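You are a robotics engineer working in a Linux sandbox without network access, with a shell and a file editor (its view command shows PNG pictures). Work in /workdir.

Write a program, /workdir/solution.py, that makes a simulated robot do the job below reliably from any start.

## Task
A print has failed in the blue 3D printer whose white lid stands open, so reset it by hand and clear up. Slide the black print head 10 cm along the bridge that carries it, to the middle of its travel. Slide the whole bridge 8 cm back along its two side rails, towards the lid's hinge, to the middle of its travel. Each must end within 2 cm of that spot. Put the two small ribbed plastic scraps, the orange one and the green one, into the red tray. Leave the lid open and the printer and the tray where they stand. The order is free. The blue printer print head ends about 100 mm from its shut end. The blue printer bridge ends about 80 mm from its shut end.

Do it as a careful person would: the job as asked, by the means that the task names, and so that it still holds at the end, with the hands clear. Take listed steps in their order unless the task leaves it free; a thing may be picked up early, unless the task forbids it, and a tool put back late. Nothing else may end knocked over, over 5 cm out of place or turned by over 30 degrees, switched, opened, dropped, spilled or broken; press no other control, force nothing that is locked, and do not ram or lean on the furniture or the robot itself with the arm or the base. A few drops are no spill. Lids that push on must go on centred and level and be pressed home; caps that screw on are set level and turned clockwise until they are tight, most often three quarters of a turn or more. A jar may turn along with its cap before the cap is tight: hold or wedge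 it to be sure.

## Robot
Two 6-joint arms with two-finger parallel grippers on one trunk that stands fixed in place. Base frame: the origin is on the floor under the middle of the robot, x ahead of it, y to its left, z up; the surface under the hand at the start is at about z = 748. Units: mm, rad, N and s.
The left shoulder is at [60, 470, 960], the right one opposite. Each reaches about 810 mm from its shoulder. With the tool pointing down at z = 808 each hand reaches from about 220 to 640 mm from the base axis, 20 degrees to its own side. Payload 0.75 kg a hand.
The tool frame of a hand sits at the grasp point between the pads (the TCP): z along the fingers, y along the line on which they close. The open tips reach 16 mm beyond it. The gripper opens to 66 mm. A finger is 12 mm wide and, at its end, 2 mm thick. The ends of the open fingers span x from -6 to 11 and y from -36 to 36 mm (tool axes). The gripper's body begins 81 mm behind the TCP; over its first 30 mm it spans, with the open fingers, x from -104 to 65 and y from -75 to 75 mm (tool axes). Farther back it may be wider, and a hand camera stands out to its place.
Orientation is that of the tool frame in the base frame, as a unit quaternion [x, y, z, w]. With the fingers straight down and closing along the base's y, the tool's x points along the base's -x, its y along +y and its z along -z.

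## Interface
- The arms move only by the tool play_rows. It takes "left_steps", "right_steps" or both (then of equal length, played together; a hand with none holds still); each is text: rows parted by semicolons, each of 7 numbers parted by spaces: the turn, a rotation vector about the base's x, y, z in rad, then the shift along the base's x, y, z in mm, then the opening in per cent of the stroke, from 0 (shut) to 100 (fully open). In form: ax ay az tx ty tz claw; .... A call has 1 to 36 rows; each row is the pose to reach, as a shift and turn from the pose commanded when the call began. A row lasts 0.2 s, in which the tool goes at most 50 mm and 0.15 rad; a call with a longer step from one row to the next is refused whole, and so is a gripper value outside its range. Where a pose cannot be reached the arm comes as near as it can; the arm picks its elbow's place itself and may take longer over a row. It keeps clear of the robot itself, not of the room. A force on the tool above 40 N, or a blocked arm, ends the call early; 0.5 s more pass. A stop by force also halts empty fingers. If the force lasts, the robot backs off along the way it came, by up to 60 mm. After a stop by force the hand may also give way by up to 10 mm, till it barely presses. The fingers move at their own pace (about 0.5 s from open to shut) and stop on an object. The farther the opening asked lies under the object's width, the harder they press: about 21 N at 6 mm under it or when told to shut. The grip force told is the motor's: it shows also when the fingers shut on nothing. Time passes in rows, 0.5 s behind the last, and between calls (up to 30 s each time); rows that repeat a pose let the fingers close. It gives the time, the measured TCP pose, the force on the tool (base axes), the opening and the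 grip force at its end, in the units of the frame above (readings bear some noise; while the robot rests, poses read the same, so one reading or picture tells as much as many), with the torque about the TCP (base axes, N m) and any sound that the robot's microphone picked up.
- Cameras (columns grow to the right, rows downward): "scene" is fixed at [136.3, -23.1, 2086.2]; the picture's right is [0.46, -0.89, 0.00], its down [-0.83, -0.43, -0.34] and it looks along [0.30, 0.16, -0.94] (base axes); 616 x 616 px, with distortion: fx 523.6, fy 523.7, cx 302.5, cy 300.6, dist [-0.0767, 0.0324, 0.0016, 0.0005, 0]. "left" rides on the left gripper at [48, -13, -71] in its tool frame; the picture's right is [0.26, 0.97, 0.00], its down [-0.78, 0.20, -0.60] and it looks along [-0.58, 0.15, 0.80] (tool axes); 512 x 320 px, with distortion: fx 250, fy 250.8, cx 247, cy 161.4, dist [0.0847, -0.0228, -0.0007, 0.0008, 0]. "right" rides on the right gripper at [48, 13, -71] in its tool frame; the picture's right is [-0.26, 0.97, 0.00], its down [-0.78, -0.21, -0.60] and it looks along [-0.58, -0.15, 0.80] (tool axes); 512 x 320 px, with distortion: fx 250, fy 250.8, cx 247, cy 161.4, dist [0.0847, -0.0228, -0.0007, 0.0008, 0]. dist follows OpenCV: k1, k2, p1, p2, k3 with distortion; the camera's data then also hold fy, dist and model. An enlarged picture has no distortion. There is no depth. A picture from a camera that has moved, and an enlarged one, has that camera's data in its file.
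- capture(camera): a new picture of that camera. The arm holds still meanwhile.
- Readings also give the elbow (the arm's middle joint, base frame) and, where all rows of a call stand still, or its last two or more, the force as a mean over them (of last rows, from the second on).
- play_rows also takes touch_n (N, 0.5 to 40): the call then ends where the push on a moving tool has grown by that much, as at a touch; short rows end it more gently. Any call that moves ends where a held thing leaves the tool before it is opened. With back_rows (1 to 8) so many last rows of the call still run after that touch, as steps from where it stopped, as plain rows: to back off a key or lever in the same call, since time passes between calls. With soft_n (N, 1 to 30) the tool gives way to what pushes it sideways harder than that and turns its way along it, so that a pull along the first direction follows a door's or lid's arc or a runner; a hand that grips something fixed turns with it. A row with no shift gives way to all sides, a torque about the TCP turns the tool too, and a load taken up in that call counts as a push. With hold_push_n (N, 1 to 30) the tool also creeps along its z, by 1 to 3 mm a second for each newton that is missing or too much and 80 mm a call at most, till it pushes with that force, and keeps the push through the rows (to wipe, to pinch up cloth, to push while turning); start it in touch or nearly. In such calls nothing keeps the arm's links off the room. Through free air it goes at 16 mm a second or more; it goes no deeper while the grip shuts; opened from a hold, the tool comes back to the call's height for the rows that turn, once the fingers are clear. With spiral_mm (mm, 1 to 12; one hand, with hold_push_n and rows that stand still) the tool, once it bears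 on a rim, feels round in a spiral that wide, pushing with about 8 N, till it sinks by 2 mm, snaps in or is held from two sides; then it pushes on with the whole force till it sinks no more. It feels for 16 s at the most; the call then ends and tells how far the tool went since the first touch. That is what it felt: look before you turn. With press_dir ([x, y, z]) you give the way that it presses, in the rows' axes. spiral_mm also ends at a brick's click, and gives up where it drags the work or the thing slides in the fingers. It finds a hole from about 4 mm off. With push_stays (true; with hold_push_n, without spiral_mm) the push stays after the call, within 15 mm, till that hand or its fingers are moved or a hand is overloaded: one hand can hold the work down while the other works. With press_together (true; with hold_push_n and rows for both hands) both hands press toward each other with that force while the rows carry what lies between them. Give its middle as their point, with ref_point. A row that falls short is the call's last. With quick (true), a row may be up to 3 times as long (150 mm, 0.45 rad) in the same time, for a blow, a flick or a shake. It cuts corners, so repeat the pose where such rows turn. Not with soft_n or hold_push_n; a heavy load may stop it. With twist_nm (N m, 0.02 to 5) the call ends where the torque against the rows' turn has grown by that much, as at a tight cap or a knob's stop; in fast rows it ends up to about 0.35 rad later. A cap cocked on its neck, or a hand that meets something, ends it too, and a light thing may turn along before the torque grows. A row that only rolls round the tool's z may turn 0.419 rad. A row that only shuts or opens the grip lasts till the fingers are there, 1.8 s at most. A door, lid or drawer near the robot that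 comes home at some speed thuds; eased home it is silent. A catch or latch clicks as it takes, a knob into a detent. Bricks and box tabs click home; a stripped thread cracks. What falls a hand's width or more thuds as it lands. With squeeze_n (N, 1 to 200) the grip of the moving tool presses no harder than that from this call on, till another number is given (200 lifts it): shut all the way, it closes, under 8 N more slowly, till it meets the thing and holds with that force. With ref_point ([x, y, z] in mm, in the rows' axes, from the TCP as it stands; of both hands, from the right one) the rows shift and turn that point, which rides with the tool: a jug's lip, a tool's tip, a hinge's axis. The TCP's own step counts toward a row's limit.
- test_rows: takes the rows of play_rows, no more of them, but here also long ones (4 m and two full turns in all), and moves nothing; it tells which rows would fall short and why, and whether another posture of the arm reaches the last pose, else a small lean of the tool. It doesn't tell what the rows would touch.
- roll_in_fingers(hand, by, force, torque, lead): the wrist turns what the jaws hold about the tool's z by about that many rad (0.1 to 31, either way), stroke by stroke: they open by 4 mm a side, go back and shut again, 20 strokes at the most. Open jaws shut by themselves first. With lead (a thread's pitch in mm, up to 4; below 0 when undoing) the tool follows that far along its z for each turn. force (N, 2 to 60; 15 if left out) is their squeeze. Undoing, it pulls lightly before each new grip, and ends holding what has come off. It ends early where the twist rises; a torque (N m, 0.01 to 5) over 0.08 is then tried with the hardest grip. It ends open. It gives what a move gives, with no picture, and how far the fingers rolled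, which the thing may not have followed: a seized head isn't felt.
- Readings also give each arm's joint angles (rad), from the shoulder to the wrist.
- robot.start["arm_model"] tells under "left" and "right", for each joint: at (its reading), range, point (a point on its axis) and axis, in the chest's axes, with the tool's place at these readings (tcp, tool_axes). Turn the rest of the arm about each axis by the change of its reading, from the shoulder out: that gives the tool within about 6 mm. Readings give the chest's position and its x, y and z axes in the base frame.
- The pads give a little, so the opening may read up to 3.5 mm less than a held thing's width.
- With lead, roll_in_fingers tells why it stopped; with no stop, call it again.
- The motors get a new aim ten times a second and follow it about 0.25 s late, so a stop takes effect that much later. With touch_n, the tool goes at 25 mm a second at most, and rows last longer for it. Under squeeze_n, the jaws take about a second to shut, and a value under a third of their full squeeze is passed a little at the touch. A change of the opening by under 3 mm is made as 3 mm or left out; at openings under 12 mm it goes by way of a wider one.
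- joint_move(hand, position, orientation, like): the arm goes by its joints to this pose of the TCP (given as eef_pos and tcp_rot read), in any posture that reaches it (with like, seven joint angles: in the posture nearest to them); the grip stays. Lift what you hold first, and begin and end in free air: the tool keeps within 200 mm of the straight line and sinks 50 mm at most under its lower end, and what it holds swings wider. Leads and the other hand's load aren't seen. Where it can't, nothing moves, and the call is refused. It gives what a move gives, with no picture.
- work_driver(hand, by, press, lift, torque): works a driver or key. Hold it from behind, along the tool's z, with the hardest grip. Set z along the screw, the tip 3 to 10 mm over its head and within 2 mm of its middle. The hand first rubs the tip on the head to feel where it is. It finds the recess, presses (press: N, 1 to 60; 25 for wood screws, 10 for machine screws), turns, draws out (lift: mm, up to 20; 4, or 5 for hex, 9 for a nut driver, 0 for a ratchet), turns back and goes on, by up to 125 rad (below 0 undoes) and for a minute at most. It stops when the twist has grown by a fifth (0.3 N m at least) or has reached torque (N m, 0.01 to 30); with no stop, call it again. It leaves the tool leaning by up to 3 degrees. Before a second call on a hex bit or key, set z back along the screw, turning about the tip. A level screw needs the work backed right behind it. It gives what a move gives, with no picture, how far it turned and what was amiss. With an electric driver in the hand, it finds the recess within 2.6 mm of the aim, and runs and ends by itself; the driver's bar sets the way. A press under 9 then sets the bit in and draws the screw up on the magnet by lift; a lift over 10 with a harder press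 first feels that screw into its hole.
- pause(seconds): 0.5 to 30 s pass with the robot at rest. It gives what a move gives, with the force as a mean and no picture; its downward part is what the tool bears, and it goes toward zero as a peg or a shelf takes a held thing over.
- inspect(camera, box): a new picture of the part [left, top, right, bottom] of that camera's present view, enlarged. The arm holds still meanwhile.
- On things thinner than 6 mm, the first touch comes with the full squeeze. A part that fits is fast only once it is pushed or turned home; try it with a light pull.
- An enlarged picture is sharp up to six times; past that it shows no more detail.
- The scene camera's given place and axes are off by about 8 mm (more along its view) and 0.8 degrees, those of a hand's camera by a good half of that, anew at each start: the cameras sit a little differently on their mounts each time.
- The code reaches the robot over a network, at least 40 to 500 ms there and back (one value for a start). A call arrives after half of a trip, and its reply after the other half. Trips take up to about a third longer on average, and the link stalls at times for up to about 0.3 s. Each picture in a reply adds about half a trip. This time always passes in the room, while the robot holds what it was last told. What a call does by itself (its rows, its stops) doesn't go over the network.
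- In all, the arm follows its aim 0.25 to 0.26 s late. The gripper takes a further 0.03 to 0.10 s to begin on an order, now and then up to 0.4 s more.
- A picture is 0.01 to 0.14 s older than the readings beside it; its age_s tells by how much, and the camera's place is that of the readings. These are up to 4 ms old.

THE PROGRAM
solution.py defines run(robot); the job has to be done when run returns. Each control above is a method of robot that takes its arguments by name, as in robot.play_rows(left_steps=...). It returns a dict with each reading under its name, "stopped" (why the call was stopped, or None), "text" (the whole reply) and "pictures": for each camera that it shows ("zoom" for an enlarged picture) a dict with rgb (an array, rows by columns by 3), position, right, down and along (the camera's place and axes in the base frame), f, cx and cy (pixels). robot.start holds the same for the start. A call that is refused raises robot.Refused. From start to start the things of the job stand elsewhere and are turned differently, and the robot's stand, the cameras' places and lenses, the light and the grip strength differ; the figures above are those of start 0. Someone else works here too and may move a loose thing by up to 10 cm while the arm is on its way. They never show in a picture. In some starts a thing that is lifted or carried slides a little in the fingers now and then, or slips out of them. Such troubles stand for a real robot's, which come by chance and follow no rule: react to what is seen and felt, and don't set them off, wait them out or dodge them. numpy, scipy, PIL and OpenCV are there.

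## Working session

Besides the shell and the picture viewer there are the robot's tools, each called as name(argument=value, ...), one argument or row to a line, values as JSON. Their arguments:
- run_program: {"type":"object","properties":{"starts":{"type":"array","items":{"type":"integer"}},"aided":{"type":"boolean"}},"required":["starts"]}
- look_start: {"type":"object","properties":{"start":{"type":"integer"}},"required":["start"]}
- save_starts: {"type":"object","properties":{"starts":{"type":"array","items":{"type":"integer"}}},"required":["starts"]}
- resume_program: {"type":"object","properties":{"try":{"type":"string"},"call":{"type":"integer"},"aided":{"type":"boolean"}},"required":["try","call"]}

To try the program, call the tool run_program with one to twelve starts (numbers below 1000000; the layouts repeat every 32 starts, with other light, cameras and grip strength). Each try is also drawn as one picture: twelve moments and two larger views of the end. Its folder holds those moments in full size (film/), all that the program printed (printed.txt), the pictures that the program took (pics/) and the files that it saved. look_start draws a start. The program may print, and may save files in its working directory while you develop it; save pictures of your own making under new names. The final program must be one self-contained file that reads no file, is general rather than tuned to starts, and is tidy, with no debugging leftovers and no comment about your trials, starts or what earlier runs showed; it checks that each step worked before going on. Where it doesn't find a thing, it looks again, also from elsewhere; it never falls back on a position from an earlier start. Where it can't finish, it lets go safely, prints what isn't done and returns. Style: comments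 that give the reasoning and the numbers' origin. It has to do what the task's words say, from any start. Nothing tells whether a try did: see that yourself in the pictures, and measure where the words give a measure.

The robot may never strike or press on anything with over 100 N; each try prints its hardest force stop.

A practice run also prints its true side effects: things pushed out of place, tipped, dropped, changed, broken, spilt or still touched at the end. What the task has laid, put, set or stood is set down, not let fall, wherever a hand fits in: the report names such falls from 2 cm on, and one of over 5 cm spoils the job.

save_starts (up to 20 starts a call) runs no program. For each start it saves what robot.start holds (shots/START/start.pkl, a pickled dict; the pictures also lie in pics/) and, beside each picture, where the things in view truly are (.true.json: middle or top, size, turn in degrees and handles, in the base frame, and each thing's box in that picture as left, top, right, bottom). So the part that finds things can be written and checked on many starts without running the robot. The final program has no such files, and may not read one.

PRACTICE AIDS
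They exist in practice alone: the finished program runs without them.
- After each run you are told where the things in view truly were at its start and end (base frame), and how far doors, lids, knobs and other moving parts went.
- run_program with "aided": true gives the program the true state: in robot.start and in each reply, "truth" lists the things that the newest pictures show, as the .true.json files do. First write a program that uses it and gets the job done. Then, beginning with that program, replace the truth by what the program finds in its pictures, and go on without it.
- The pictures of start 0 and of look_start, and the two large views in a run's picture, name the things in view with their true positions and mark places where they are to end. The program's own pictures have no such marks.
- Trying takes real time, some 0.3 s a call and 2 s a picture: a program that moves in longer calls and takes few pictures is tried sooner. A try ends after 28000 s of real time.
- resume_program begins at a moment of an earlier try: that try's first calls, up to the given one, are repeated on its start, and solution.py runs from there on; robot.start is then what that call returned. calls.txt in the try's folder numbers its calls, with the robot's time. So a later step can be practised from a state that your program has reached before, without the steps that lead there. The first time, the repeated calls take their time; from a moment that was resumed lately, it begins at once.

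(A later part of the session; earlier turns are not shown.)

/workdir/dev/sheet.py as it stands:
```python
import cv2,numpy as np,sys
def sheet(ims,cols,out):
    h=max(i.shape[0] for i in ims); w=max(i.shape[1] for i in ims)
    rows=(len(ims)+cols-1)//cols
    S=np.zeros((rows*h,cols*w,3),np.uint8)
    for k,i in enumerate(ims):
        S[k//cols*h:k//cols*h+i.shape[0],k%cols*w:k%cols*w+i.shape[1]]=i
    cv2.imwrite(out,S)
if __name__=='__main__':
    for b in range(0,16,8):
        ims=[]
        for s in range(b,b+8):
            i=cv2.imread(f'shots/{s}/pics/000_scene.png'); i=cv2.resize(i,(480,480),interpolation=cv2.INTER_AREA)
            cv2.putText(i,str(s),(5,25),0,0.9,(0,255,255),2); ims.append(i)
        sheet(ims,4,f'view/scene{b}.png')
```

View /workdir/view/a.png

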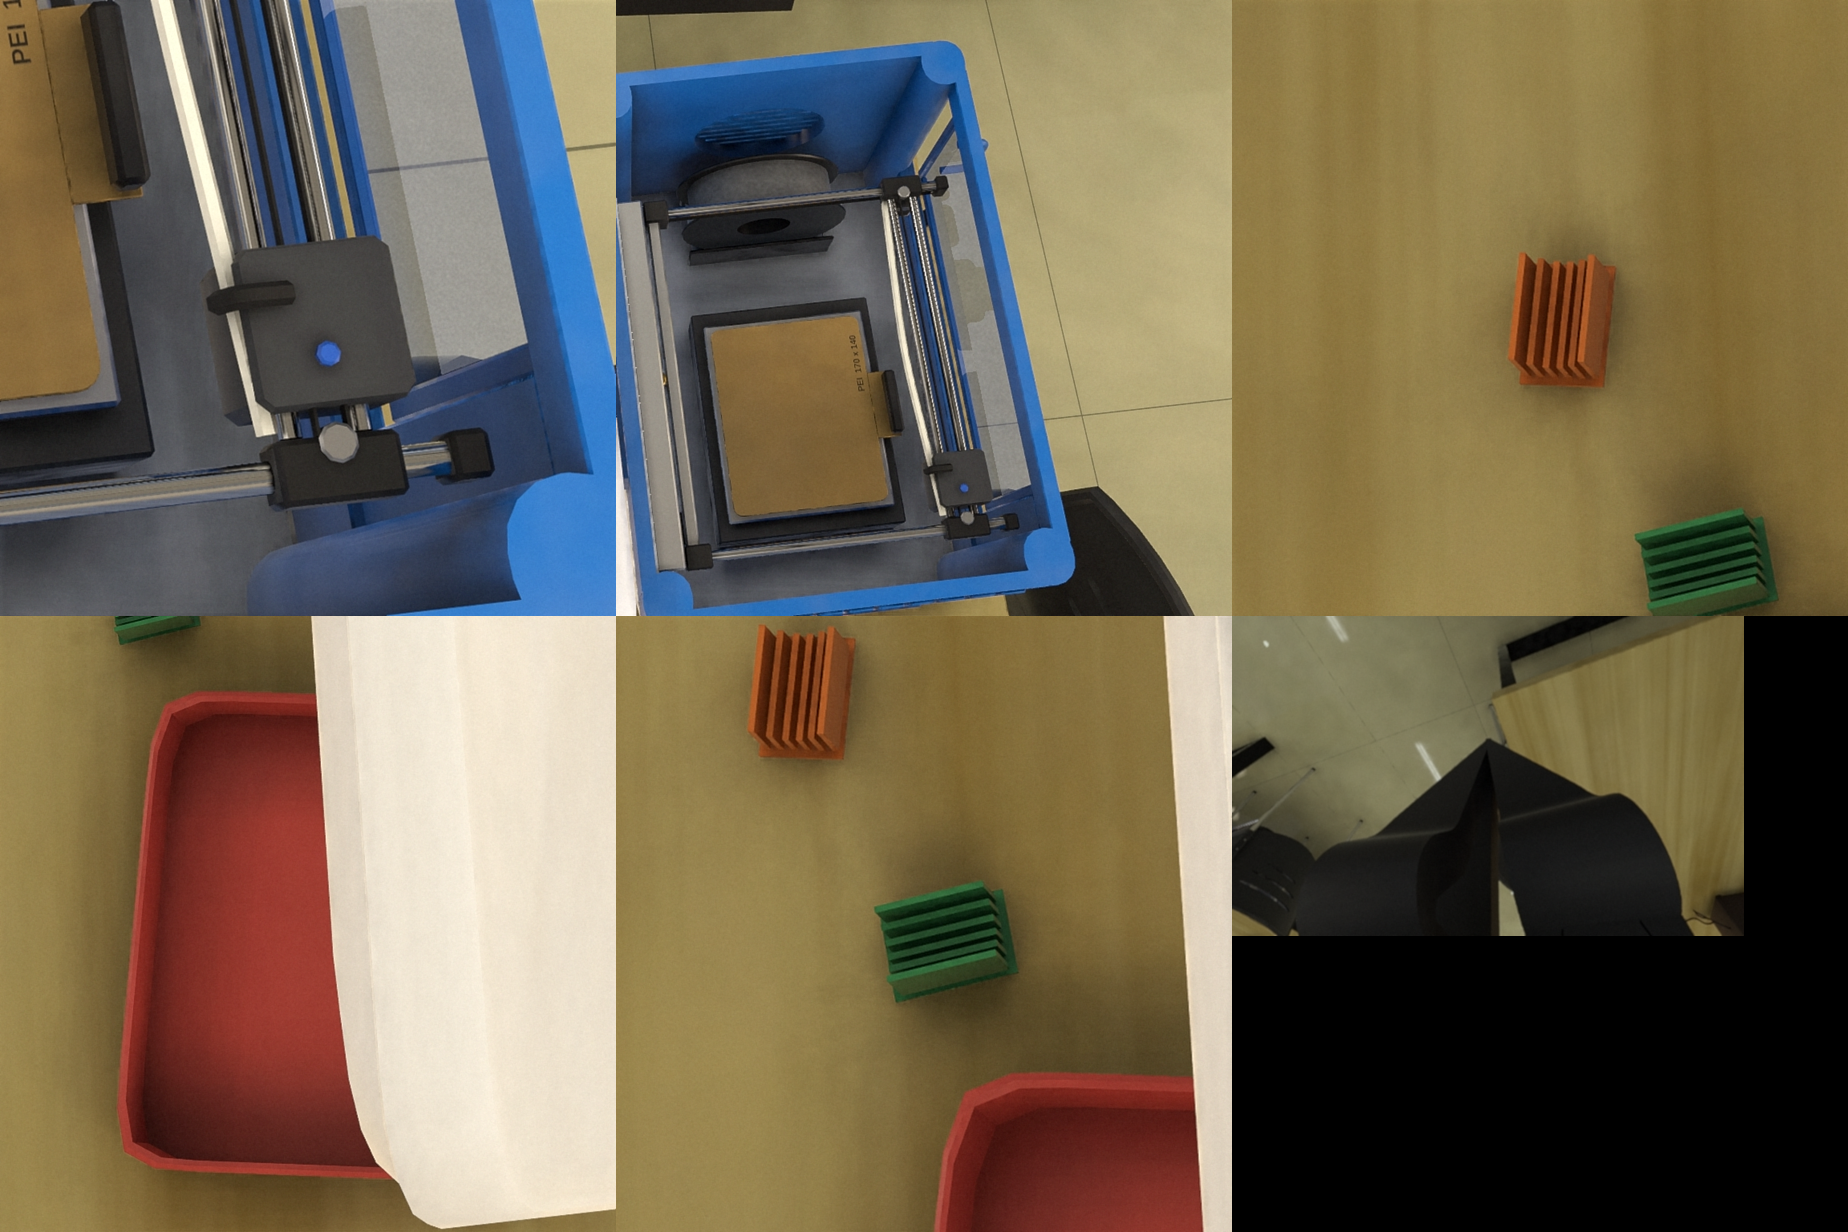

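View /workdir/runs/003_start6/film.png

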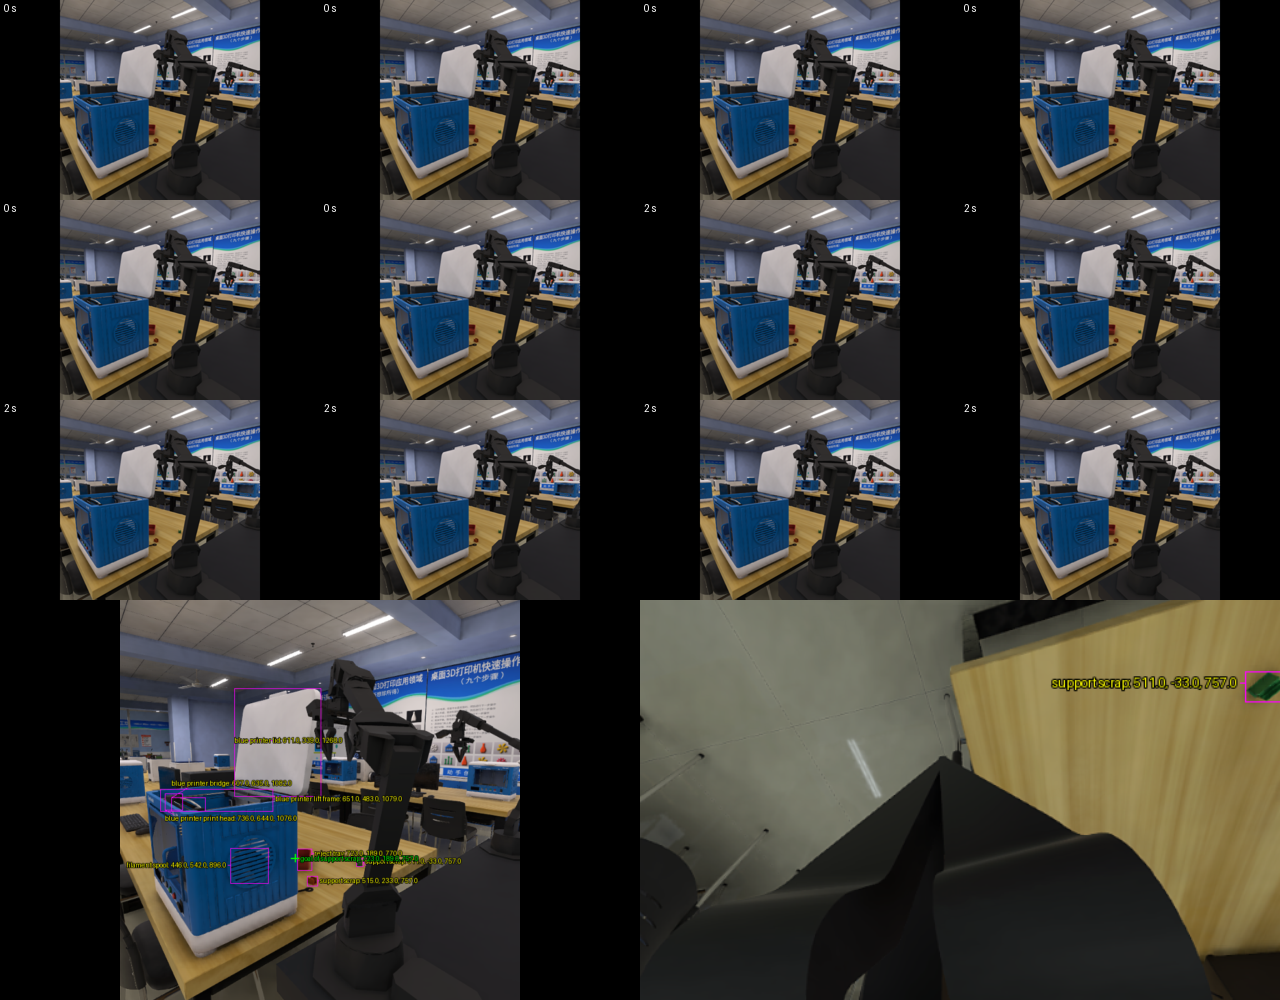

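```bash
cd /workdir; python3 - <<'E'
import sys,glob; sys.path.insert(0,'dev')
from sheet import *
fs=sorted(glob.glob('runs/003_start6/pics/*zoom*.png'))[:4]+['runs/003_start6/pics/000_scene.png','runs/003_start6/pics/000_left.png']
ims=[cv2.imread(f) for f in fs]
sheet(ims,3,'view/a.png')
E
```

```text
(no output)
```

View /workdir/view/a.png

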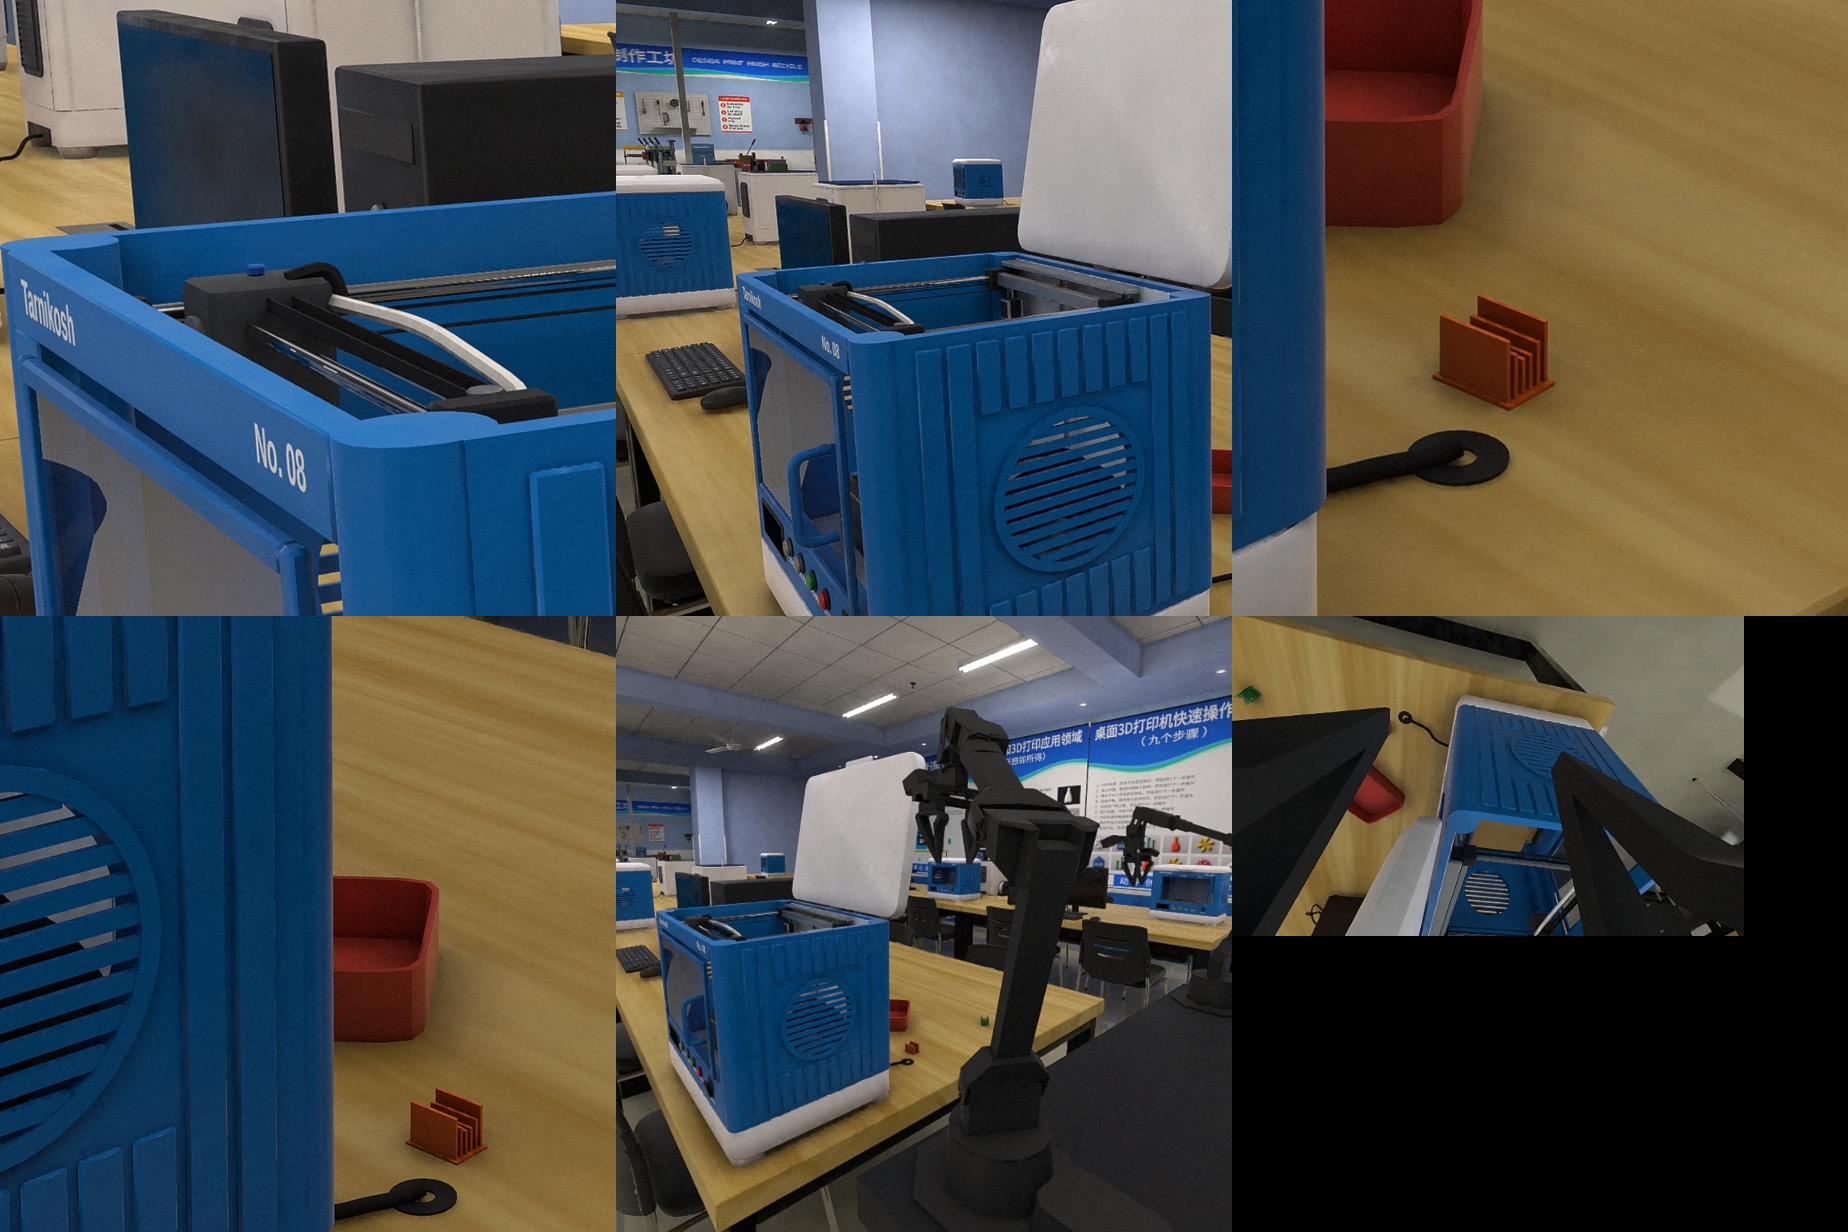

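save_starts(
  starts=[38,70,102,43,75,58,90,32,33,34,35,36,37,39,40,41,42,44,45,46],
)

```text
start 38: the simulator could not run this start; take another
start 70: the simulator could not run this start; take another
shots/102: start.pkl, pics/000_scene.true.json, pics/000_right.true.json, pics/000_left.true.json
shots/43: start.pkl, pics/000_scene.true.json, pics/000_right.true.json, pics/000_left.true.json
shots/75: start.pkl, pics/000_scene.true.json, pics/000_right.true.json, pics/000_left.true.json
shots/58: start.pkl, pics/000_scene.true.json, pics/000_right.true.json, pics/000_left.true.json
shots/90: start.pkl, pics/000_scene.true.json, pics/000_right.true.json, pics/000_left.true.json
shots/32: start.pkl, pics/000_scene.true.json, pics/000_right.true.json, pics/000_left.true.json
shots/33: start.pkl, pics/000_scene.true.json, pics/000_right.true.json, pics/000_left.true.json
shots/34: start.pkl, pics/000_scene.true.json, pics/000_right.true.json, pics/000_left.true.json
shots/35: start.pkl, pics/000_scene.true.json, pics/000_right.true.json, pics/000_left.true.json
shots/36: start.pkl, pics/000_scene.true.json, pics/000_right.true.json, pics/000_left.true.json
shots/37: start.pkl, pics/000_scene.true.json, pics/000_right.true.json, pics/000_left.true.json
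shots/39: start.pkl, pics/000_scene.true.json, pics/000_right.true.json, pics/000_left.true.json
shots/40: start.pkl, pics/000_scene.true.json, pics/000_right.true.json, pics/000_left.true.json
shots/41: start.pkl, pics/000_scene.true.json, pics/000_right.true.json, pics/000_left.true.json
shots/42: start.pkl, pics/000_scene.true.json, pics/000_right.true.json, pics/000_left.true.json
shots/44: start.pkl, pics/000_scene.true.json, pics/000_right.true.json, pics/000_left.true.json
shots/45: start.pkl, pics/000_scene.true.json, pics/000_right.true.json, pics/000_left.true.json
shots/46: start.pkl, pics/000_scene.true.json, pics/000_right.true.json, pics/000_left.true.json
```

save_starts(
  starts=[47,48,49,50,51,52,53,54,55,56,57,59,60,61,62,63,134,166,107,122],
)

```text
shots/47: start.pkl, pics/000_scene.true.json, pics/000_right.true.json, pics/000_left.true.json
shots/48: start.pkl, pics/000_scene.true.json, pics/000_right.true.json, pics/000_left.true.json
shots/49: start.pkl, pics/000_scene.true.json, pics/000_right.true.json, pics/000_left.true.json
shots/50: start.pkl, pics/000_scene.true.json, pics/000_right.true.json, pics/000_left.true.json
shots/51: start.pkl, pics/000_scene.true.json, pics/000_right.true.json, pics/000_left.true.json
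shots/52: start.pkl, pics/000_scene.true.json, pics/000_right.true.json, pics/000_left.true.json
shots/53: start.pkl, pics/000_scene.true.json, pics/000_right.true.json, pics/000_left.true.json
shots/54: start.pkl, pics/000_scene.true.json, pics/000_right.true.json, pics/000_left.true.json
shots/55: start.pkl, pics/000_scene.true.json, pics/000_right.true.json, pics/000_left.true.json
shots/56: start.pkl, pics/000_scene.true.json, pics/000_right.true.json, pics/000_left.true.json
shots/57: start.pkl, pics/000_scene.true.json, pics/000_right.true.json, pics/000_left.true.json
shots/59: start.pkl, pics/000_scene.true.json, pics/000_right.true.json, pics/000_left.true.json
shots/60: start.pkl, pics/000_scene.true.json, pics/000_right.true.json, pics/000_left.true.json
shots/61: start.pkl, pics/000_scene.true.json, pics/000_right.true.json, pics/000_left.true.json
shots/62: start.pkl, pics/000_scene.true.json, pics/000_right.true.json, pics/000_left.true.json
shots/63: start.pkl, pics/000_scene.true.json, pics/000_right.true.json, pics/000_left.true.json
shots/134: start.pkl, pics/000_scene.true.json, pics/000_right.true.json, pics/000_left.true.json
start 166: the simulator could not run this start; take another
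shots/107: start.pkl, pics/000_scene.true.json, pics/000_right.true.json, pics/000_left.true.json
shots/122: start.pkl, pics/000_scene.true.json, pics/000_right.true.json, pics/000_left.true.json
```

```bash
cd /workdir; cat > dev/data.py <<'E'
import json,pickle,os,numpy as np
def starts(): return sorted(int(s) for s in os.listdir('/workdir/shots') if os.path.exists(f'/workdir/shots/{s}/start.pkl'))
def load(s): return pickle.load(open(f'/workdir/shots/{s}/start.pkl','rb'))
def things(s):
    T={}
    for c in('scene','left','right'):
        for x in json.load(open(f'/workdir/shots/{s}/pics/000_{c}.true.json'))['things']:
            T.setdefault((x['name'],tuple(x['centre'])),x)
    return list(T.values())
def truth(s):
    T=things(s); g=lambda n:[x for x in T if x['name']==n]
    h=g('blue printer print head')[0]; b=g('blue printer bridge')[0]
    d=np.array(h['centre'])-b['centre']
    yaw=0.5*(np.arctan2(d[1],d[0])-np.arctan2(4.8,129))+0.5*np.arcsin(-h['axis'][1])
    R=np.array([[np.cos(yaw),-np.sin(yaw)],[np.sin(yaw),np.cos(yaw)]])
    c=np.array(b['centre'][:2])-R@[6,87]
    tr=g('reject tray')[0]
    return dict(c=c,yaw=yaw,R=R,z=tr['foot_top_z'][0],head=np.array(h['centre']),tray=tr,scraps=g('support scrap'),printer=g('blue printer'),lid=g('blue printer lid'),hnow=h['now'],bnow=b['now'])
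E
python3 - <<'E'
import sys; sys.path.insert(0,'dev')
from data import *
f=lambda v:'('+','.join('%d'%round(a) for a in v)+')'
for s in sorted(starts(),key=lambda s:(s%32,s)):
    t=truth(s); d=load(s); loc=lambda p:t['R'].T@(np.array(p[:2])-t['c'])
    dr=lambda p:int(np.hypot(p[0]-60,p[1]+470))
    print(s%32,s,'P',f(t['c']),'%.0f'%np.degrees(t['yaw']),int(t['z']),'hz',int(t['head'][2]-t['z']),'tray',f(loc(t['tray']['centre'])),dr(t['tray']['centre']),'scr',*[f(loc(x['centre']))+str(dr(x['centre']))+('T%d'%x['tilt'] if x['tilt'] else '') for x in t['scraps']],'camz',int(d['pictures']['scene']['position'][2]),*[f(loc(x['centre']))+f(x['size']) for x in t['printer']],*[x['now'] for x in t['lid']], '' if (t['hnow'],t['bnow'],t['tray']['size'])==(0,160,[179,140,40]) else 'ODD')
E
```

```text
0 0 P (539,378) 1 748 hz 326 tray (23,-428) 657 scr (-199,-417)514 (-35,-573)526 camz 2086 (0,0)(440,320,360) 100.0 
0 32 P (539,378) 1 748 hz 326 tray (23,-428) 657 scr (-199,-417)514 (-35,-573)526 camz 2129 
1 1 P (535,194) 4 758 hz 326 tray (60,-420) 617 scr (-168,-453)393 (-214,-393)386 camz 2342 
1 33 P (535,194) 4 758 hz 326 tray (60,-420) 617 scr (-168,-453)393 (-214,-393)386 camz 2249 
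2 2 P (526,211) 1 755 hz 326 tray (109,-406) 646 scr (-130,-507)386 (-73,-539)428 camz 2303 
2 34 P (526,211) 1 755 hz 326 tray (109,-406) 646 scr (-130,-507)386 (-73,-539)428 camz 1986 
3 3 P (519,184) -3 757 hz 325 tray (111,-347) 629 scr (-205,-492)287 (-2,-443)483 camz 1983 
3 35 P (519,184) -3 757 hz 325 tray (111,-347) 629 scr (-205,-492)287 (-2,-443)483 camz 1984 
4 4 P (552,495) 3 756 hz 326 tray (75,-393) 825 scr (-210,-419)615 (-112,-417)676 camz 2129 100.0 
4 36 P (552,495) 3 756 hz 326 tray (75,-393) 825 scr (-210,-419)615 (-112,-417)676 camz 2149 100.0 
5 5 P (543,161) -1 748 hz 325 tray (63,-390) 589 scr (-163,-316)447 (-176,-385)389 camz 1983 
5 37 P (543,161) -1 748 hz 325 tray (63,-390) 589 scr (-163,-316)447 (-176,-385)389 camz 2227 
6 6 P (604,548) 2 750 hz 326 tray (108,-362) 934 scr (-99,-312)837 (-111,-578)627 camz 1238 100.0 
6 102 P (604,548) 2 750 hz 326 tray (108,-362) 934 scr (-99,-312)837 (-111,-578)627 camz 2126 100.0 
6 134 P (604,548) 2 750 hz 326 tray (108,-362) 934 scr (-99,-312)837 (-111,-578)627 camz 1362 100.0 
7 7 P (581,375) -3 749 hz 325 tray (49,-427) 690 scr (-129,-485)520 (-128,-333)641 camz 2130 
7 39 P (581,375) -3 749 hz 325 tray (49,-427) 690 scr (-129,-485)520 (-128,-333)641 camz 2142 
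8 8 P (539,510) 6 757 hz 325 tray (91,-395) 852 scr (-167,-348)708 (-92,-548)613 camz 2170 
8 40 P (539,510) 6 757 hz 325 tray (91,-395) 852 scr (-167,-348)708 (-92,-548)613 camz 2167 
9 9 P (535,229) 3 750 hz 325 tray (71,-386) 650 scr (-131,-378)482 (-200,-459)379 camz 2038 
9 41 P (535,229) 3 750 hz 325 tray (71,-386) 650 scr (-131,-378)482 (-200,-459)379 camz 1999 
10 10 P (554,164) -7 746 hz 326 tray (50,-364) 566 scr (-81,-239)560 (-97,-562)341 camz 2094 
10 42 P (554,164) -7 746 hz 326 tray (50,-364) 566 scr (-81,-239)560 (-97,-562)341 camz 2066 
11 11 P (598,551) 5 742 hz 326 tray (106,-325) 971 scr (-106,-422)753 (-33,-386)829 camz 2110 
11 43 P (598,551) 5 742 hz 326 tray (106,-325) 971 scr (-106,-422)753 (-33,-386)829 camz 2167 
11 75 P (598,551) 5 742 hz 326 tray (106,-325) 971 scr (-106,-422)753 (-33,-386)829 camz 2144 
11 107 P (598,551) 5 742 hz 326 tray (106,-325) 971 scr (-106,-422)753 (-33,-386)829 camz 2089 100.0 
12 12 P (557,455) 4 754 hz 326 tray (39,-354) 800 scr (-199,-395)610 (-133,-441)616 camz 2100 100.0 
12 44 P (557,455) 4 754 hz 326 tray (39,-354) 800 scr (-199,-395)610 (-133,-441)616 camz 2155 
13 13 P (594,438) -2 756 hz 325 tray (45,-385) 771 scr (-153,-374)653 (-38,-529)613 camz 2170 
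13 45 P (594,438) -2 756 hz 325 tray (45,-385) 771 scr (-153,-374)653 (-38,-529)613 camz 2118 100.0 
14 14 P (523,435) 3 741 hz 326 tray (-12,-320) 750 scr (-139,-490)539 (-27,-479)629 camz 2146 
14 46 P (523,435) 3 741 hz 326 tray (-12,-320) 750 scr (-139,-490)539 (-27,-479)629 camz 2074 100.0 
15 15 P (555,160) -4 741 hz 326 tray (66,-369) 590 scr (-168,-217)527 (-76,-376)469 camz 2058 
15 47 P (555,160) -4 741 hz 326 tray (66,-369) 590 scr (-168,-217)527 (-76,-376)469 camz 2064 
16 16 P (544,241) -3 744 hz 326 tray (137,-376) 685 scr (-72,-426)486 (-7,-458)519 camz 2133 
16 48 P (544,241) -3 744 hz 326 tray (137,-376) 685 scr (-72,-426)486 (-7,-458)519 camz 2102 
17 17 P (538,405) 1 743 hz 326 tray (6,-343) 723 scr (-240,-332)591 (-104,-581)482 camz 2097 100.0 
17 49 P (538,405) 1 743 hz 326 tray (6,-343) 723 scr (-240,-332)591 (-104,-581)482 camz 2119 (0,-1)(440,320,360) 100.0 
18 18 P (521,427) 5 758 hz 326 tray (7,-410) 702 scr (-185,-228)717 (-116,-569)509 camz 2092 (0,0)(440,320,360) 100.0 
18 50 P (521,427) 5 758 hz 326 tray (7,-410) 702 scr (-185,-228)717 (-116,-569)509 camz 2102 100.0 
19 19 P (539,393) -4 744 hz 325 tray (49,-459) 639 scr (-105,-405)580 (-133,-470)511 camz 2113 
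19 51 P (539,393) -4 744 hz 325 tray (49,-459) 639 scr (-105,-405)580 (-133,-470)511 camz 2114 
20 20 P (528,385) -3 756 hz 326 tray (64,-396) 681 scr (-62,-259)715 (-156,-408)540 camz 2152 
20 52 P (528,385) -3 756 hz 326 tray (64,-396) 681 scr (-62,-259)715 (-156,-408)540 camz 2083 (0,-1)(440,320,360) 100.0 
21 21 P (515,139) -6 749 hz 325 tray (88,-341) 572 scr (-166,-503)270 (-108,-415)370 camz 1981 
21 53 P (515,139) -6 749 hz 325 tray (88,-341) 572 scr (-166,-503)270 (-108,-415)370 camz 1956 
22 22 P (532,216) 2 748 hz 326 tray (76,-389) 637 scr (-62,-314)561 (-93,-370)502 camz 2086 
22 54 P (532,216) 2 748 hz 326 tray (76,-389) 637 scr (-62,-314)561 (-93,-370)502 camz 2106 
23 23 P (538,484) 2 742 hz 325 tray (48,-418) 761 scr (-156,-487)571 (-103,-309)748 camz 2122 
23 55 P (538,484) 2 742 hz 325 tray (48,-418) 761 scr (-156,-487)571 (-103,-309)748 camz 2112 100.0 
24 24 P (542,179) 1 751 hz 326 tray (77,-399) 616 scr (-139,-303)488 (-62,-431)476 camz 2069 
24 56 P (542,179) 1 751 hz 326 tray (77,-399) 616 scr (-139,-303)488 (-62,-431)476 camz 2064 
25 25 P (531,229) 4 746 hz 325 tray (115,-347) 707 scr (-189,-495)368 (-39,-472)515 camz 2321 
25 57 P (531,229) 4 746 hz 325 tray (115,-347) 707 scr (-189,-495)368 (-39,-472)515 camz 2075 
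26 26 P (554,578) 6 747 hz 326 tray (76,-386) 906 scr (-177,-439)694 (-118,-559)646 camz 2120 
26 58 P (554,578) 6 747 hz 326 tray (76,-386) 906 scr (-177,-439)694 (-118,-559)646 camz 2075 100.0 
26 90 P (554,578) 6 747 hz 326 tray (76,-386) 906 scr (-177,-439)694 (-118,-559)646 camz 2166 
26 122 P (554,578) 6 747 hz 326 tray (76,-386) 906 scr (-177,-439)694 (-118,-559)646 camz 2102 
27 27 P (551,412) -4 746 hz 325 tray (77,-447) 690 scr (-196,-412)552 (-117,-496)521 camz 2158 
27 59 P (551,412) -4 746 hz 325 tray (77,-447) 690 scr (-196,-412)552 (-117,-496)521 camz 2044 100.0 
28 28 P (548,282) -7 750 hz 326 tray (89,-349) 664 scr (-102,-489)430 (-5,-518)484 camz 2150 
28 60 P (548,282) -7 750 hz 326 tray (89,-349) 664 scr (-102,-489)430 (-5,-518)484 camz 2150 
29 29 P (552,456) 5 749 hz 326 tray (71,-347) 831 scr (-129,-418)637 (-60,-566)595 camz 2159 
29 61 P (552,456) 5 749 hz 326 tray (71,-347) 831 scr (-129,-418)637 (-60,-566)595 camz 1667 
30 30 P (492,262) 6 746 hz 326 tray (115,-368) 694 scr (-137,-483)417 (8,-534)531 camz 2048 
30 62 P (492,262) 6 746 hz 326 tray (115,-368) 694 scr (-137,-483)417 (8,-534)531 camz 1334 
31 31 P (547,477) 5 748 hz 326 tray (69,-381) 821 scr (-194,-263)739 (-98,-422)670 camz 2151 
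31 63 P (547,477) 5 748 hz 326 tray (69,-381) 821 scr (-194,-263)739 (-98,-422)670 camz 2122 100.0 
```

```bash
cd /workdir; python3 - <<'E'
import sys,glob; sys.path.insert(0,'dev')
from sheet import *
ims=[cv2.imread(f'shots/{s}/pics/000_scene.png') for s in (134,61,62)]
sheet(ims,3,'view/a.png')
from data import *
for s in (134,61,62): p=load(s)['pictures']['scene']; print(p['position'],p['f'])
for s in (0,1,5,6,11,26):
    m=load(s)['arm_model']['left']; P=np.array(m['point']); print(np.linalg.norm(P[3]-P[1]),np.linalg.norm(P[5]-P[3]),np.linalg.norm(np.array(m['tcp'])-P[5]))
from scipy.spatial.transform import Rotation as Ro
for s in (0,1,5,6,11,26,32,33):
  d=load(s)
  for h in('left','right'):
    R=Ro.from_quat(d[h+'_tcp_rot']).as_matrix(); p=d['pictures'][h]
    print(s,h,(R.T@(p['position']-d[h+'_eef_pos'])).round(1),(R.T@p['right']).round(3),(R.T@p['along']).round(3),p['f'],p['cx'],p['cy'],p['dist'])
E
```

```text
[2338.2 -224.1 1362.9] 702.3
[1373.1  270.9 1667.5] 458.5
[1412.8  339.6 1334.6] 459.8
305.8539193798242 299.99183322217294 199.7072106860441
305.8098919263404 300.0064832632788 199.70903835330037
305.85202304382426 299.97416555430243 199.70811200349377
305.8916474832224 300.01481630079536 199.70721068604408
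305.81046417675117 299.9968166497771 199.82454804152567
305.8981693309066 300.02801535856617 199.8226463642197
0 left [ 48.7 -13.  -70.9] [ 0.255  0.967 -0.001] [-0.575  0.153  0.804] 250.0 247.0 161.4 [ 0.0847 -0.0228 -0.0007  0.0008  0.    ]
0 right [ 47.7  10.7 -70.9] [-0.255  0.967  0.   ] [-0.576 -0.152  0.803] 250.0 247.0 161.4 [ 0.0847 -0.0228 -0.0007  0.0008  0.    ]
1 left [ 48.5 -13.  -71. ] [ 0.257  0.966 -0.   ] [-0.575  0.153  0.803] 250.0 247.0 161.4 [ 0.0847 -0.0228 -0.0007  0.0008  0.    ]
1 right [ 47.6  11.  -70.8] [-0.256  0.967  0.002] [-0.576 -0.154  0.803] 250.0 247.0 161.4 [ 0.0847 -0.0228 -0.0007  0.0008  0.    ]
5 left [ 48.8 -12.9 -71. ] [0.256 0.967 0.001] [-0.576  0.152  0.803] 250.0 247.0 161.4 [ 0.0847 -0.0228 -0.0007  0.0008  0.    ]
5 right [ 47.6  10.9 -70.6] [-0.256  0.967  0.002] [-0.576 -0.153  0.803] 250.0 247.0 161.4 [ 0.0847 -0.0228 -0.0007  0.0008  0.    ]
6 left [ 48.9 -13.3 -70.8] [0.256 0.967 0.   ] [-0.579  0.153  0.801] 250.0 247.0 161.4 [ 0.0847 -0.0228 -0.0007  0.0008  0.    ]
6 right [ 47.9  10.7 -70.5] [-0.255  0.967 -0.001] [-0.579 -0.152  0.801] 250.0 247.0 161.4 [ 0.0847 -0.0228 -0.0007  0.0008  0.    ]
11 left [ 48.7 -13.  -71. ] [ 0.255  0.967 -0.001] [-0.579  0.153  0.801] 250.0 247.0 161.4 [ 0.0847 -0.0228 -0.0007  0.0008  0.    ]
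11 right [ 47.7  10.8 -70.8] [-0.258  0.966 -0.   ] [-0.578 -0.154  0.801] 250.0 247.0 161.4 [ 0.0847 -0.0228 -0.0007  0.0008  0.    ]
26 left [ 48.8 -12.7 -71.3] [ 0.256  0.967 -0.   ] [-0.578  0.153  0.802] 250.0 247.0 161.4 [ 0.0847 -0.0228 -0.0007  0.0008  0.    ]
26 right [ 47.6  10.8 -70.6] [-0.256  0.967  0.   ] [-0.577 -0.153  0.802] 250.0 247.0 161.4 [ 0.0847 -0.0228 -0.0007  0.0008  0.    ]
32 left [ 48.7 -12.9 -71.1] [0.255 0.967 0.002] [-0.576  0.151  0.804] 250.0 247.0 161.4 [ 0.0847 -0.0228 -0.0007  0.0008  0.    ]
32 right [ 48.   10.8 -70.6] [-0.256  0.967  0.002] [-0.578 -0.154  0.801] 250.0 247.0 161.4 [ 0.0847 -0.0228 -0.0007  0.0008  0.    ]
33 left [ 48.4 -13.  -70.8] [0.256 0.966 0.   ] [-0.576  0.153  0.803] 250.0 247.0 161.4 [ 0.0847 -0.0228 -0.0007  0.0008  0.    ]
33 right [ 47.5  10.6 -70.7] [-0.256  0.967  0.002] [-0.576 -0.155  0.803] 250.0 247.0 161.4 [ 0.0847 -0.0228 -0.0007  0.0008  0.    ]
```

View /workdir/view/a.png

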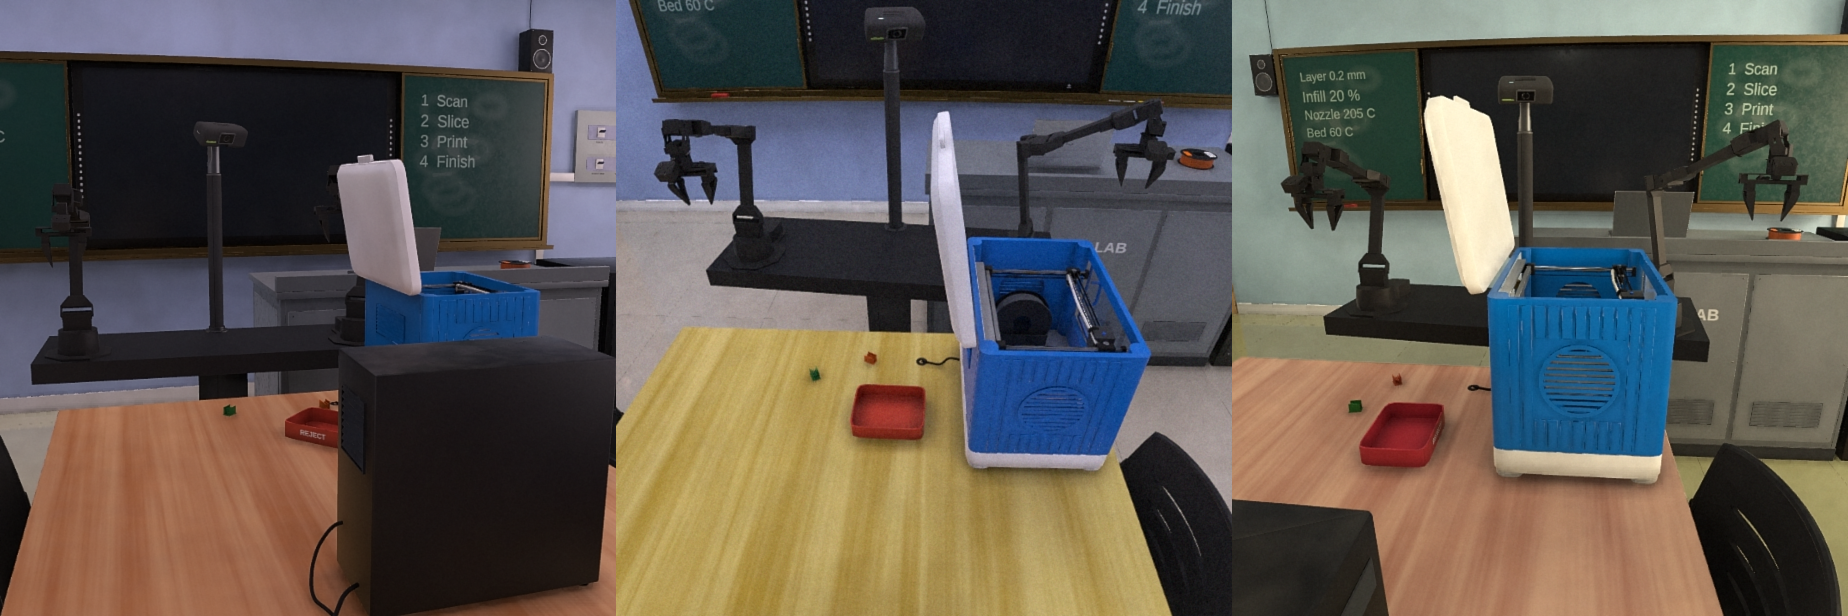

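```bash
cd /workdir; cat > dev/k0.py <<'E'
import numpy as np, pickle, cv2
from scipy.spatial.transform import Rotation
SIGN={'left':-1.0,'right':1.0}
SHOULDER={'left':np.array([60.,470,960]),'right':np.array([60.,-470,960])}
L1,L2,L3=305.9,300.0,199.7
BEND=0.1956
def rz(a): c,s=np.cos(a),np.sin(a); return np.array([[c,-s,0],[s,c,0],[0,0,1.]])
def ry(a): c,s=np.cos(a),np.sin(a); return np.array([[c,0,s],[0,1.,0],[-s,0,c]])
def fk(hand,q):
    A=rz(q[0]); e=SHOULDER[hand]+A@ry(q[1]+BEND)[:,2]*L1
    F=A@ry(q[1]+q[2]); w=e+F[:,2]*L2
    R=F@rz(q[3])@ry(q[4])@rz(q[5])
    return w+R[:,2]*L3,R
def ik(hand,p,R,flip=False):
    w=p-R[:,2]*L3-SHOULDER[hand]; d=np.linalg.norm(w)
    if d>L1+L2: return None
    az=np.arctan2(w[1],w[0]); th=np.arctan2(np.hypot(w[0],w[1]),w[2])
    a=np.arccos((L1*L1+d*d-L2*L2)/(2*L1*d)); b=np.arccos((L2*L2+d*d-L1*L1)/(2*L2*d))
    q1=th-a-BEND; q2=th+b-q1
    M=(rz(az)@ry(th+b)).T@R
    return np.array([az,q1,q2,np.arctan2(M[1,2],M[0,2]),np.arccos(M[2,2]),np.arctan2(M[2,1],-M[2,0])])
def joints(r,hand):
    q=np.array(r[hand+'_joint angles'])[[0,1,3,4,5,6]]; q[[0,3,5]]*=SIGN[hand]; return q
def pose(r,hand): return np.array(r[hand+'_eef_pos']),Rotation.from_quat(r[hand+'_tcp_rot']).as_matrix()
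def tool(az,tilt,roll=0): return rz(np.radians(az))@ry(np.pi-np.radians(tilt))@rz(np.radians(roll))
class Arm:
    def __init__(s,robot,hand):
        s.robot,s.hand,s.r=robot,hand,robot.start; s.p,s.R=pose(s.r,hand); s.g=100
    def play(s,poses,**kw):
        for i in range(0,len(poses),36):
            part=poses[i:i+36]
            rows=['%.4f %.4f %.4f %.2f %.2f %.2f %.1f'%(*Rotation.from_matrix(R@s.R.T).as_rotvec(),*(p-s.p),s.g) for p,R in part]
            s.r=s.robot.play_rows(**{s.hand+'_steps':';'.join(rows)},**kw)
            s.p,s.R=part[-1]
            p,R=pose(s.r,s.hand)
            print('cmd',s.p.round(0),'err',(p-s.p).round(1),np.degrees(Rotation.from_matrix(R@s.R.T).as_rotvec()).round(1),'fk',(fk(s.hand,joints(s.r,s.hand))[0]-p).round(1),'F',s.r[s.hand+'_force'],'w',s.r[s.hand+'_grip_width'],s.r['stopped'] or '')
            if s.r['stopped']:
                s.p,s.R=p,R; return False
        return True
    def line(s,p,R=None,step=25,**kw):
        R=s.R if R is None else R; p=np.array(p,float)
        v=Rotation.from_matrix(R@s.R.T).as_rotvec()
        n=int(max(1,np.ceil(np.linalg.norm(p-s.p)/step),np.ceil(np.linalg.norm(v)/0.12)))
        return s.play([(s.p+(p-s.p)*k/n,Rotation.from_rotvec(v*k/n).as_matrix()@s.R) for k in range(1,n+1)],**kw)
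    def goq(s,q):
        q0=ik(s.hand,s.p,s.R); n=int(np.ceil(np.abs(q-q0).sum()/0.12+np.abs(q-q0)[:3].max()/0.1))+1
        return s.play([fk(s.hand,q0+(q-q0)*k/n) for k in range(1,n+1)])
    def grip(s,g): s.g=g; return s.play([(s.p,s.R)]*2)
def proj(c,p):
    d=np.asarray(p,float)-c['position']; z=d@c['along']; x=d@c['right']/z; y=d@c['down']/z
    if 'dist' in c:
        r2=x*x+y*y; k=1+c['dist'][0]*r2+c['dist'][1]*r2*r2; x,y=x*k,y*k
    return np.stack([c['cx']+c['f']*x,c['cy']+c.get('fy',c['f'])*y],-1)
def zoom(robot,p,h):
    u,v=proj(robot.start['pictures']['scene'],p); u=np.clip(u,h,616-h); v=np.clip(v,h,616-h)
    return robot.inspect(camera='scene',box=[int(u-h),int(v-h),int(u+h),int(v+h)])['pictures']['zoom']
def true_printer(T):
    g=lambda n:[x for x in T if x['name']==n]
    h=g('blue printer print head')[0]; b=g('blue printer bridge')[0]
    d=np.array(h['centre'])-b['centre']
    yaw=0.5*(np.arctan2(d[1],d[0])-np.arctan2(4.8,129))+0.5*np.arcsin(-h['axis'][1])
    return np.array(b['centre'])-rz(yaw)@[6,87,331.5],yaw
E
cat > dev/e1.py <<'E'
def run(robot):
    a=Arm(robot,'right'); out=[]
    p=np.array([620,-330,1100.])
    a.goq(ik('right',p,tool(14,90)) if False else ik('right',np.array([500,-360,1100.]),tool(14,40)))
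    for roll,g,tilt in((0,100,90),(45,100,90),(90,100,90),(90,0,90),(-90,100,90),(0,0,90),(0,100,0)):
        a.g=g
        a.line(p if tilt else [480,-365,900],tool(14,tilt,roll)) if roll!=-90 else (a.line(p,tool(14,90,0)),a.line(p,tool(14,90,roll)))
        P,R=pose(a.r,'right')
        out.append((joints(a.r,'right'),P,R,zoom(robot,P-R[:,2]*110,80),zoom(robot,[330,-400,1100],190)))
    pickle.dump(out,open('o.pkl','wb'))
E
cat dev/k0.py dev/e1.py > solution.py
```

```text
(no output)
```

run_program(
  starts=[25],
  aided=true,
)

```text
start 25: the program ran to its end; ended at 34 s after 23 calls; force stops 0; side effects: none; picture: runs/006_start25/film.png
truly, at the start (base frame, mm): blue printer print head middle [659.0, 329.0, 1071.0], slid to 0.0 (shut 0.0, open 200.0); blue printer bridge middle [531.0, 316.0, 1077.0], slid to 160.0 (shut 0.0, open 165.0); support scrap middle [375.0, -278.0, 754.0], turned 123.0 degrees; reject tray middle [669.0, -110.0, 766.0], turned -147.0 degrees; support scrap middle [524.0, -245.0, 754.0], turned 141.0 degrees; blue printer door middle [502.0, 389.0, 981.0], turned to 0.0 degrees (shut 0.0, open 110.0); blue printer power switch middle [385.0, 383.0, 853.0], turned to -12.0 degrees (shut -12.0, open 12.0); blue printer stop button middle [446.0, 384.0, 856.0], slid to -0.0 (shut 0.0, open 3.0); blue printer print button middle [488.0, 387.0, 856.0], slid to -0.0 (shut 0.0, open 3.0); filament spool middle [373.0, 218.0, 892.0], turned -86.0 degrees; blue printer level button middle [530.0, 389.0, 856.0], slid to -0.0 (shut 0.0, open 3.0); blue printer load button middle [572.0, 392.0, 856.0], slid to -0.0 (shut 0.0, open 3.0); blue printer lift frame middle [579.0, 165.0, 1074.0], slid to 0.4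 (shut 0.0, open 144.0); build plate middle [574.0, 247.0, 896.0], turned -176.0 degrees
truly, at the end (base frame, mm): blue printer print head middle [659.0, 329.0, 1071.0], slid to 0.0 (shut 0.0, open 200.0); blue printer bridge middle [531.0, 316.0, 1077.0], slid to 160.0 (shut 0.0, open 165.0); support scrap middle [375.0, -278.0, 754.0], turned 123.0 degrees; reject tray middle [669.0, -110.0, 766.0], turned -147.0 degrees; support scrap middle [524.0, -245.0, 754.0], turned 141.0 degrees; blue printer door middle [502.0, 389.0, 981.0], turned to 0.0 degrees (shut 0.0, open 110.0); blue printer power switch middle [385.0, 383.0, 853.0], turned to -12.0 degrees (shut -12.0, open 12.0); blue printer stop button middle [446.0, 384.0, 856.0], slid to -0.0 (shut 0.0, open 3.0); blue printer print button middle [488.0, 387.0, 856.0], slid to -0.0 (shut 0.0, open 3.0); filament spool middle [373.0, 218.0, 892.0], turned -86.0 degrees; blue printer level button middle [530.0, 389.0, 856.0], slid to -0.0 (shut 0.0, open 3.0); printer mains cord middle [430.0, 5.0, 764.0]; blue printer load button middle [572.0, 392.0, 856.0], slid to -0.0 (shut 0.0, open 3.0); blue printer lift frame middle [579.0, 165.0, 1074.0], slid to 0.4 (shut 0.0, open 144.0); build plate middle [574.0, 247.0, 896.0], turned -176.0 degrees
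truly, parts that move: blue printer print head slides from 0 (shut) to 200 (open) mm: 0 at the start, 0 to 0 on the way, 0 at the end; blue printer bridge slides from 0 (shut) to 165 (open) mm: 160 at the start, 160 to 160 on the way, 160 at the end; blue printer door turns from 0 (shut) to 110 (open) degrees: 0 at the start, 0 to 0 on the way, 0 at the end; blue printer power switch turns from -12 (shut) to 12 (open) degrees: -12 at the start, -12 to -12 on the way, -12 at the end; blue printer stop button slides from 0 (shut) to 3 (open) mm: -0 at the start, -0 to -0 on the way, -0 at the end; blue printer print button slides from 0 (shut) to 3 (open) mm: -0 at the start, -0 to -0 on the way, -0 at the end; blue printer level button slides from 0 (shut) to 3 (open) mm: -0 at the start, -0 to -0 on the way, -0 at the end; blue printer load button slides from 0 (shut) to 3 (open) mm: -0 at the start, -0 to -0 on the way, -0 at the end
cmd [ 500. -360. 1100.] err [-1.3 -0.4  0.8] [-0.2 -0.1 -0.1] fk [-0.2 -0.3 -0.5] F [0.3, -1.4, 5.1] w 66.0 
cmd [ 620. -330. 1100.] err [-3.   0.7 -7. ] [-0.4  0.9  0.4] fk [-0.3 -0.4  0.5] F [-14.2, -3.2, 0.1] w 66.0 
cmd [ 620. -330. 1100.] err [-1.7 -2.  -6.3] [-0.4  0.5 -0.7] fk [0.2 0.3 0.3] F [-14.8, -4.3, -0.4] w 66.0 
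cmd [ 620. -330. 1100.] err [-1.8  0.4 -8.7] [-0.6  1.3 -0.3] fk [-0.   0.2  0.9] F [-10.4, -2.2, -1.2] w 66.0 
cmd [ 620. -330. 1100.] err [-1.5  0.  -9.3] [-0.3  1.7 -0.6] fk [-0.2 -0.   0.1] F [-11.4, -3.1, -2.6] w 0.0 
cmd [ 620. -330. 1100.] err [-1.7  1.4 -5.5] [ 0.3  0.5 -0. ] fk [-0.3  0.1  0.3] F [-10.2, -0.4, -0.5] w 65.8 
cmd [ 620. -330. 1100.] err [-1.4  0.8 -8.8] [0.1 1.5 1. ] fk [-0.4 -0.3  0.9] F [-13.2, -1.4, -2.6] w 65.8 
cmd [ 620. -330. 1100.] err [-0.9 -1.5 -5.3] [-0.5  0.3 -0. ] fk [-0.4  0.2  0.7] F [-3.0, -1.6, 2.1] w 0.0 
cmd [ 480. -365.  900.] err [-4.6 -1.2 -0.9] [ 0.  -0.3 -0.1] fk [-0.5 -0.5 -0. ] F [-16.4, -3.4, -1.7] w 66.0
```

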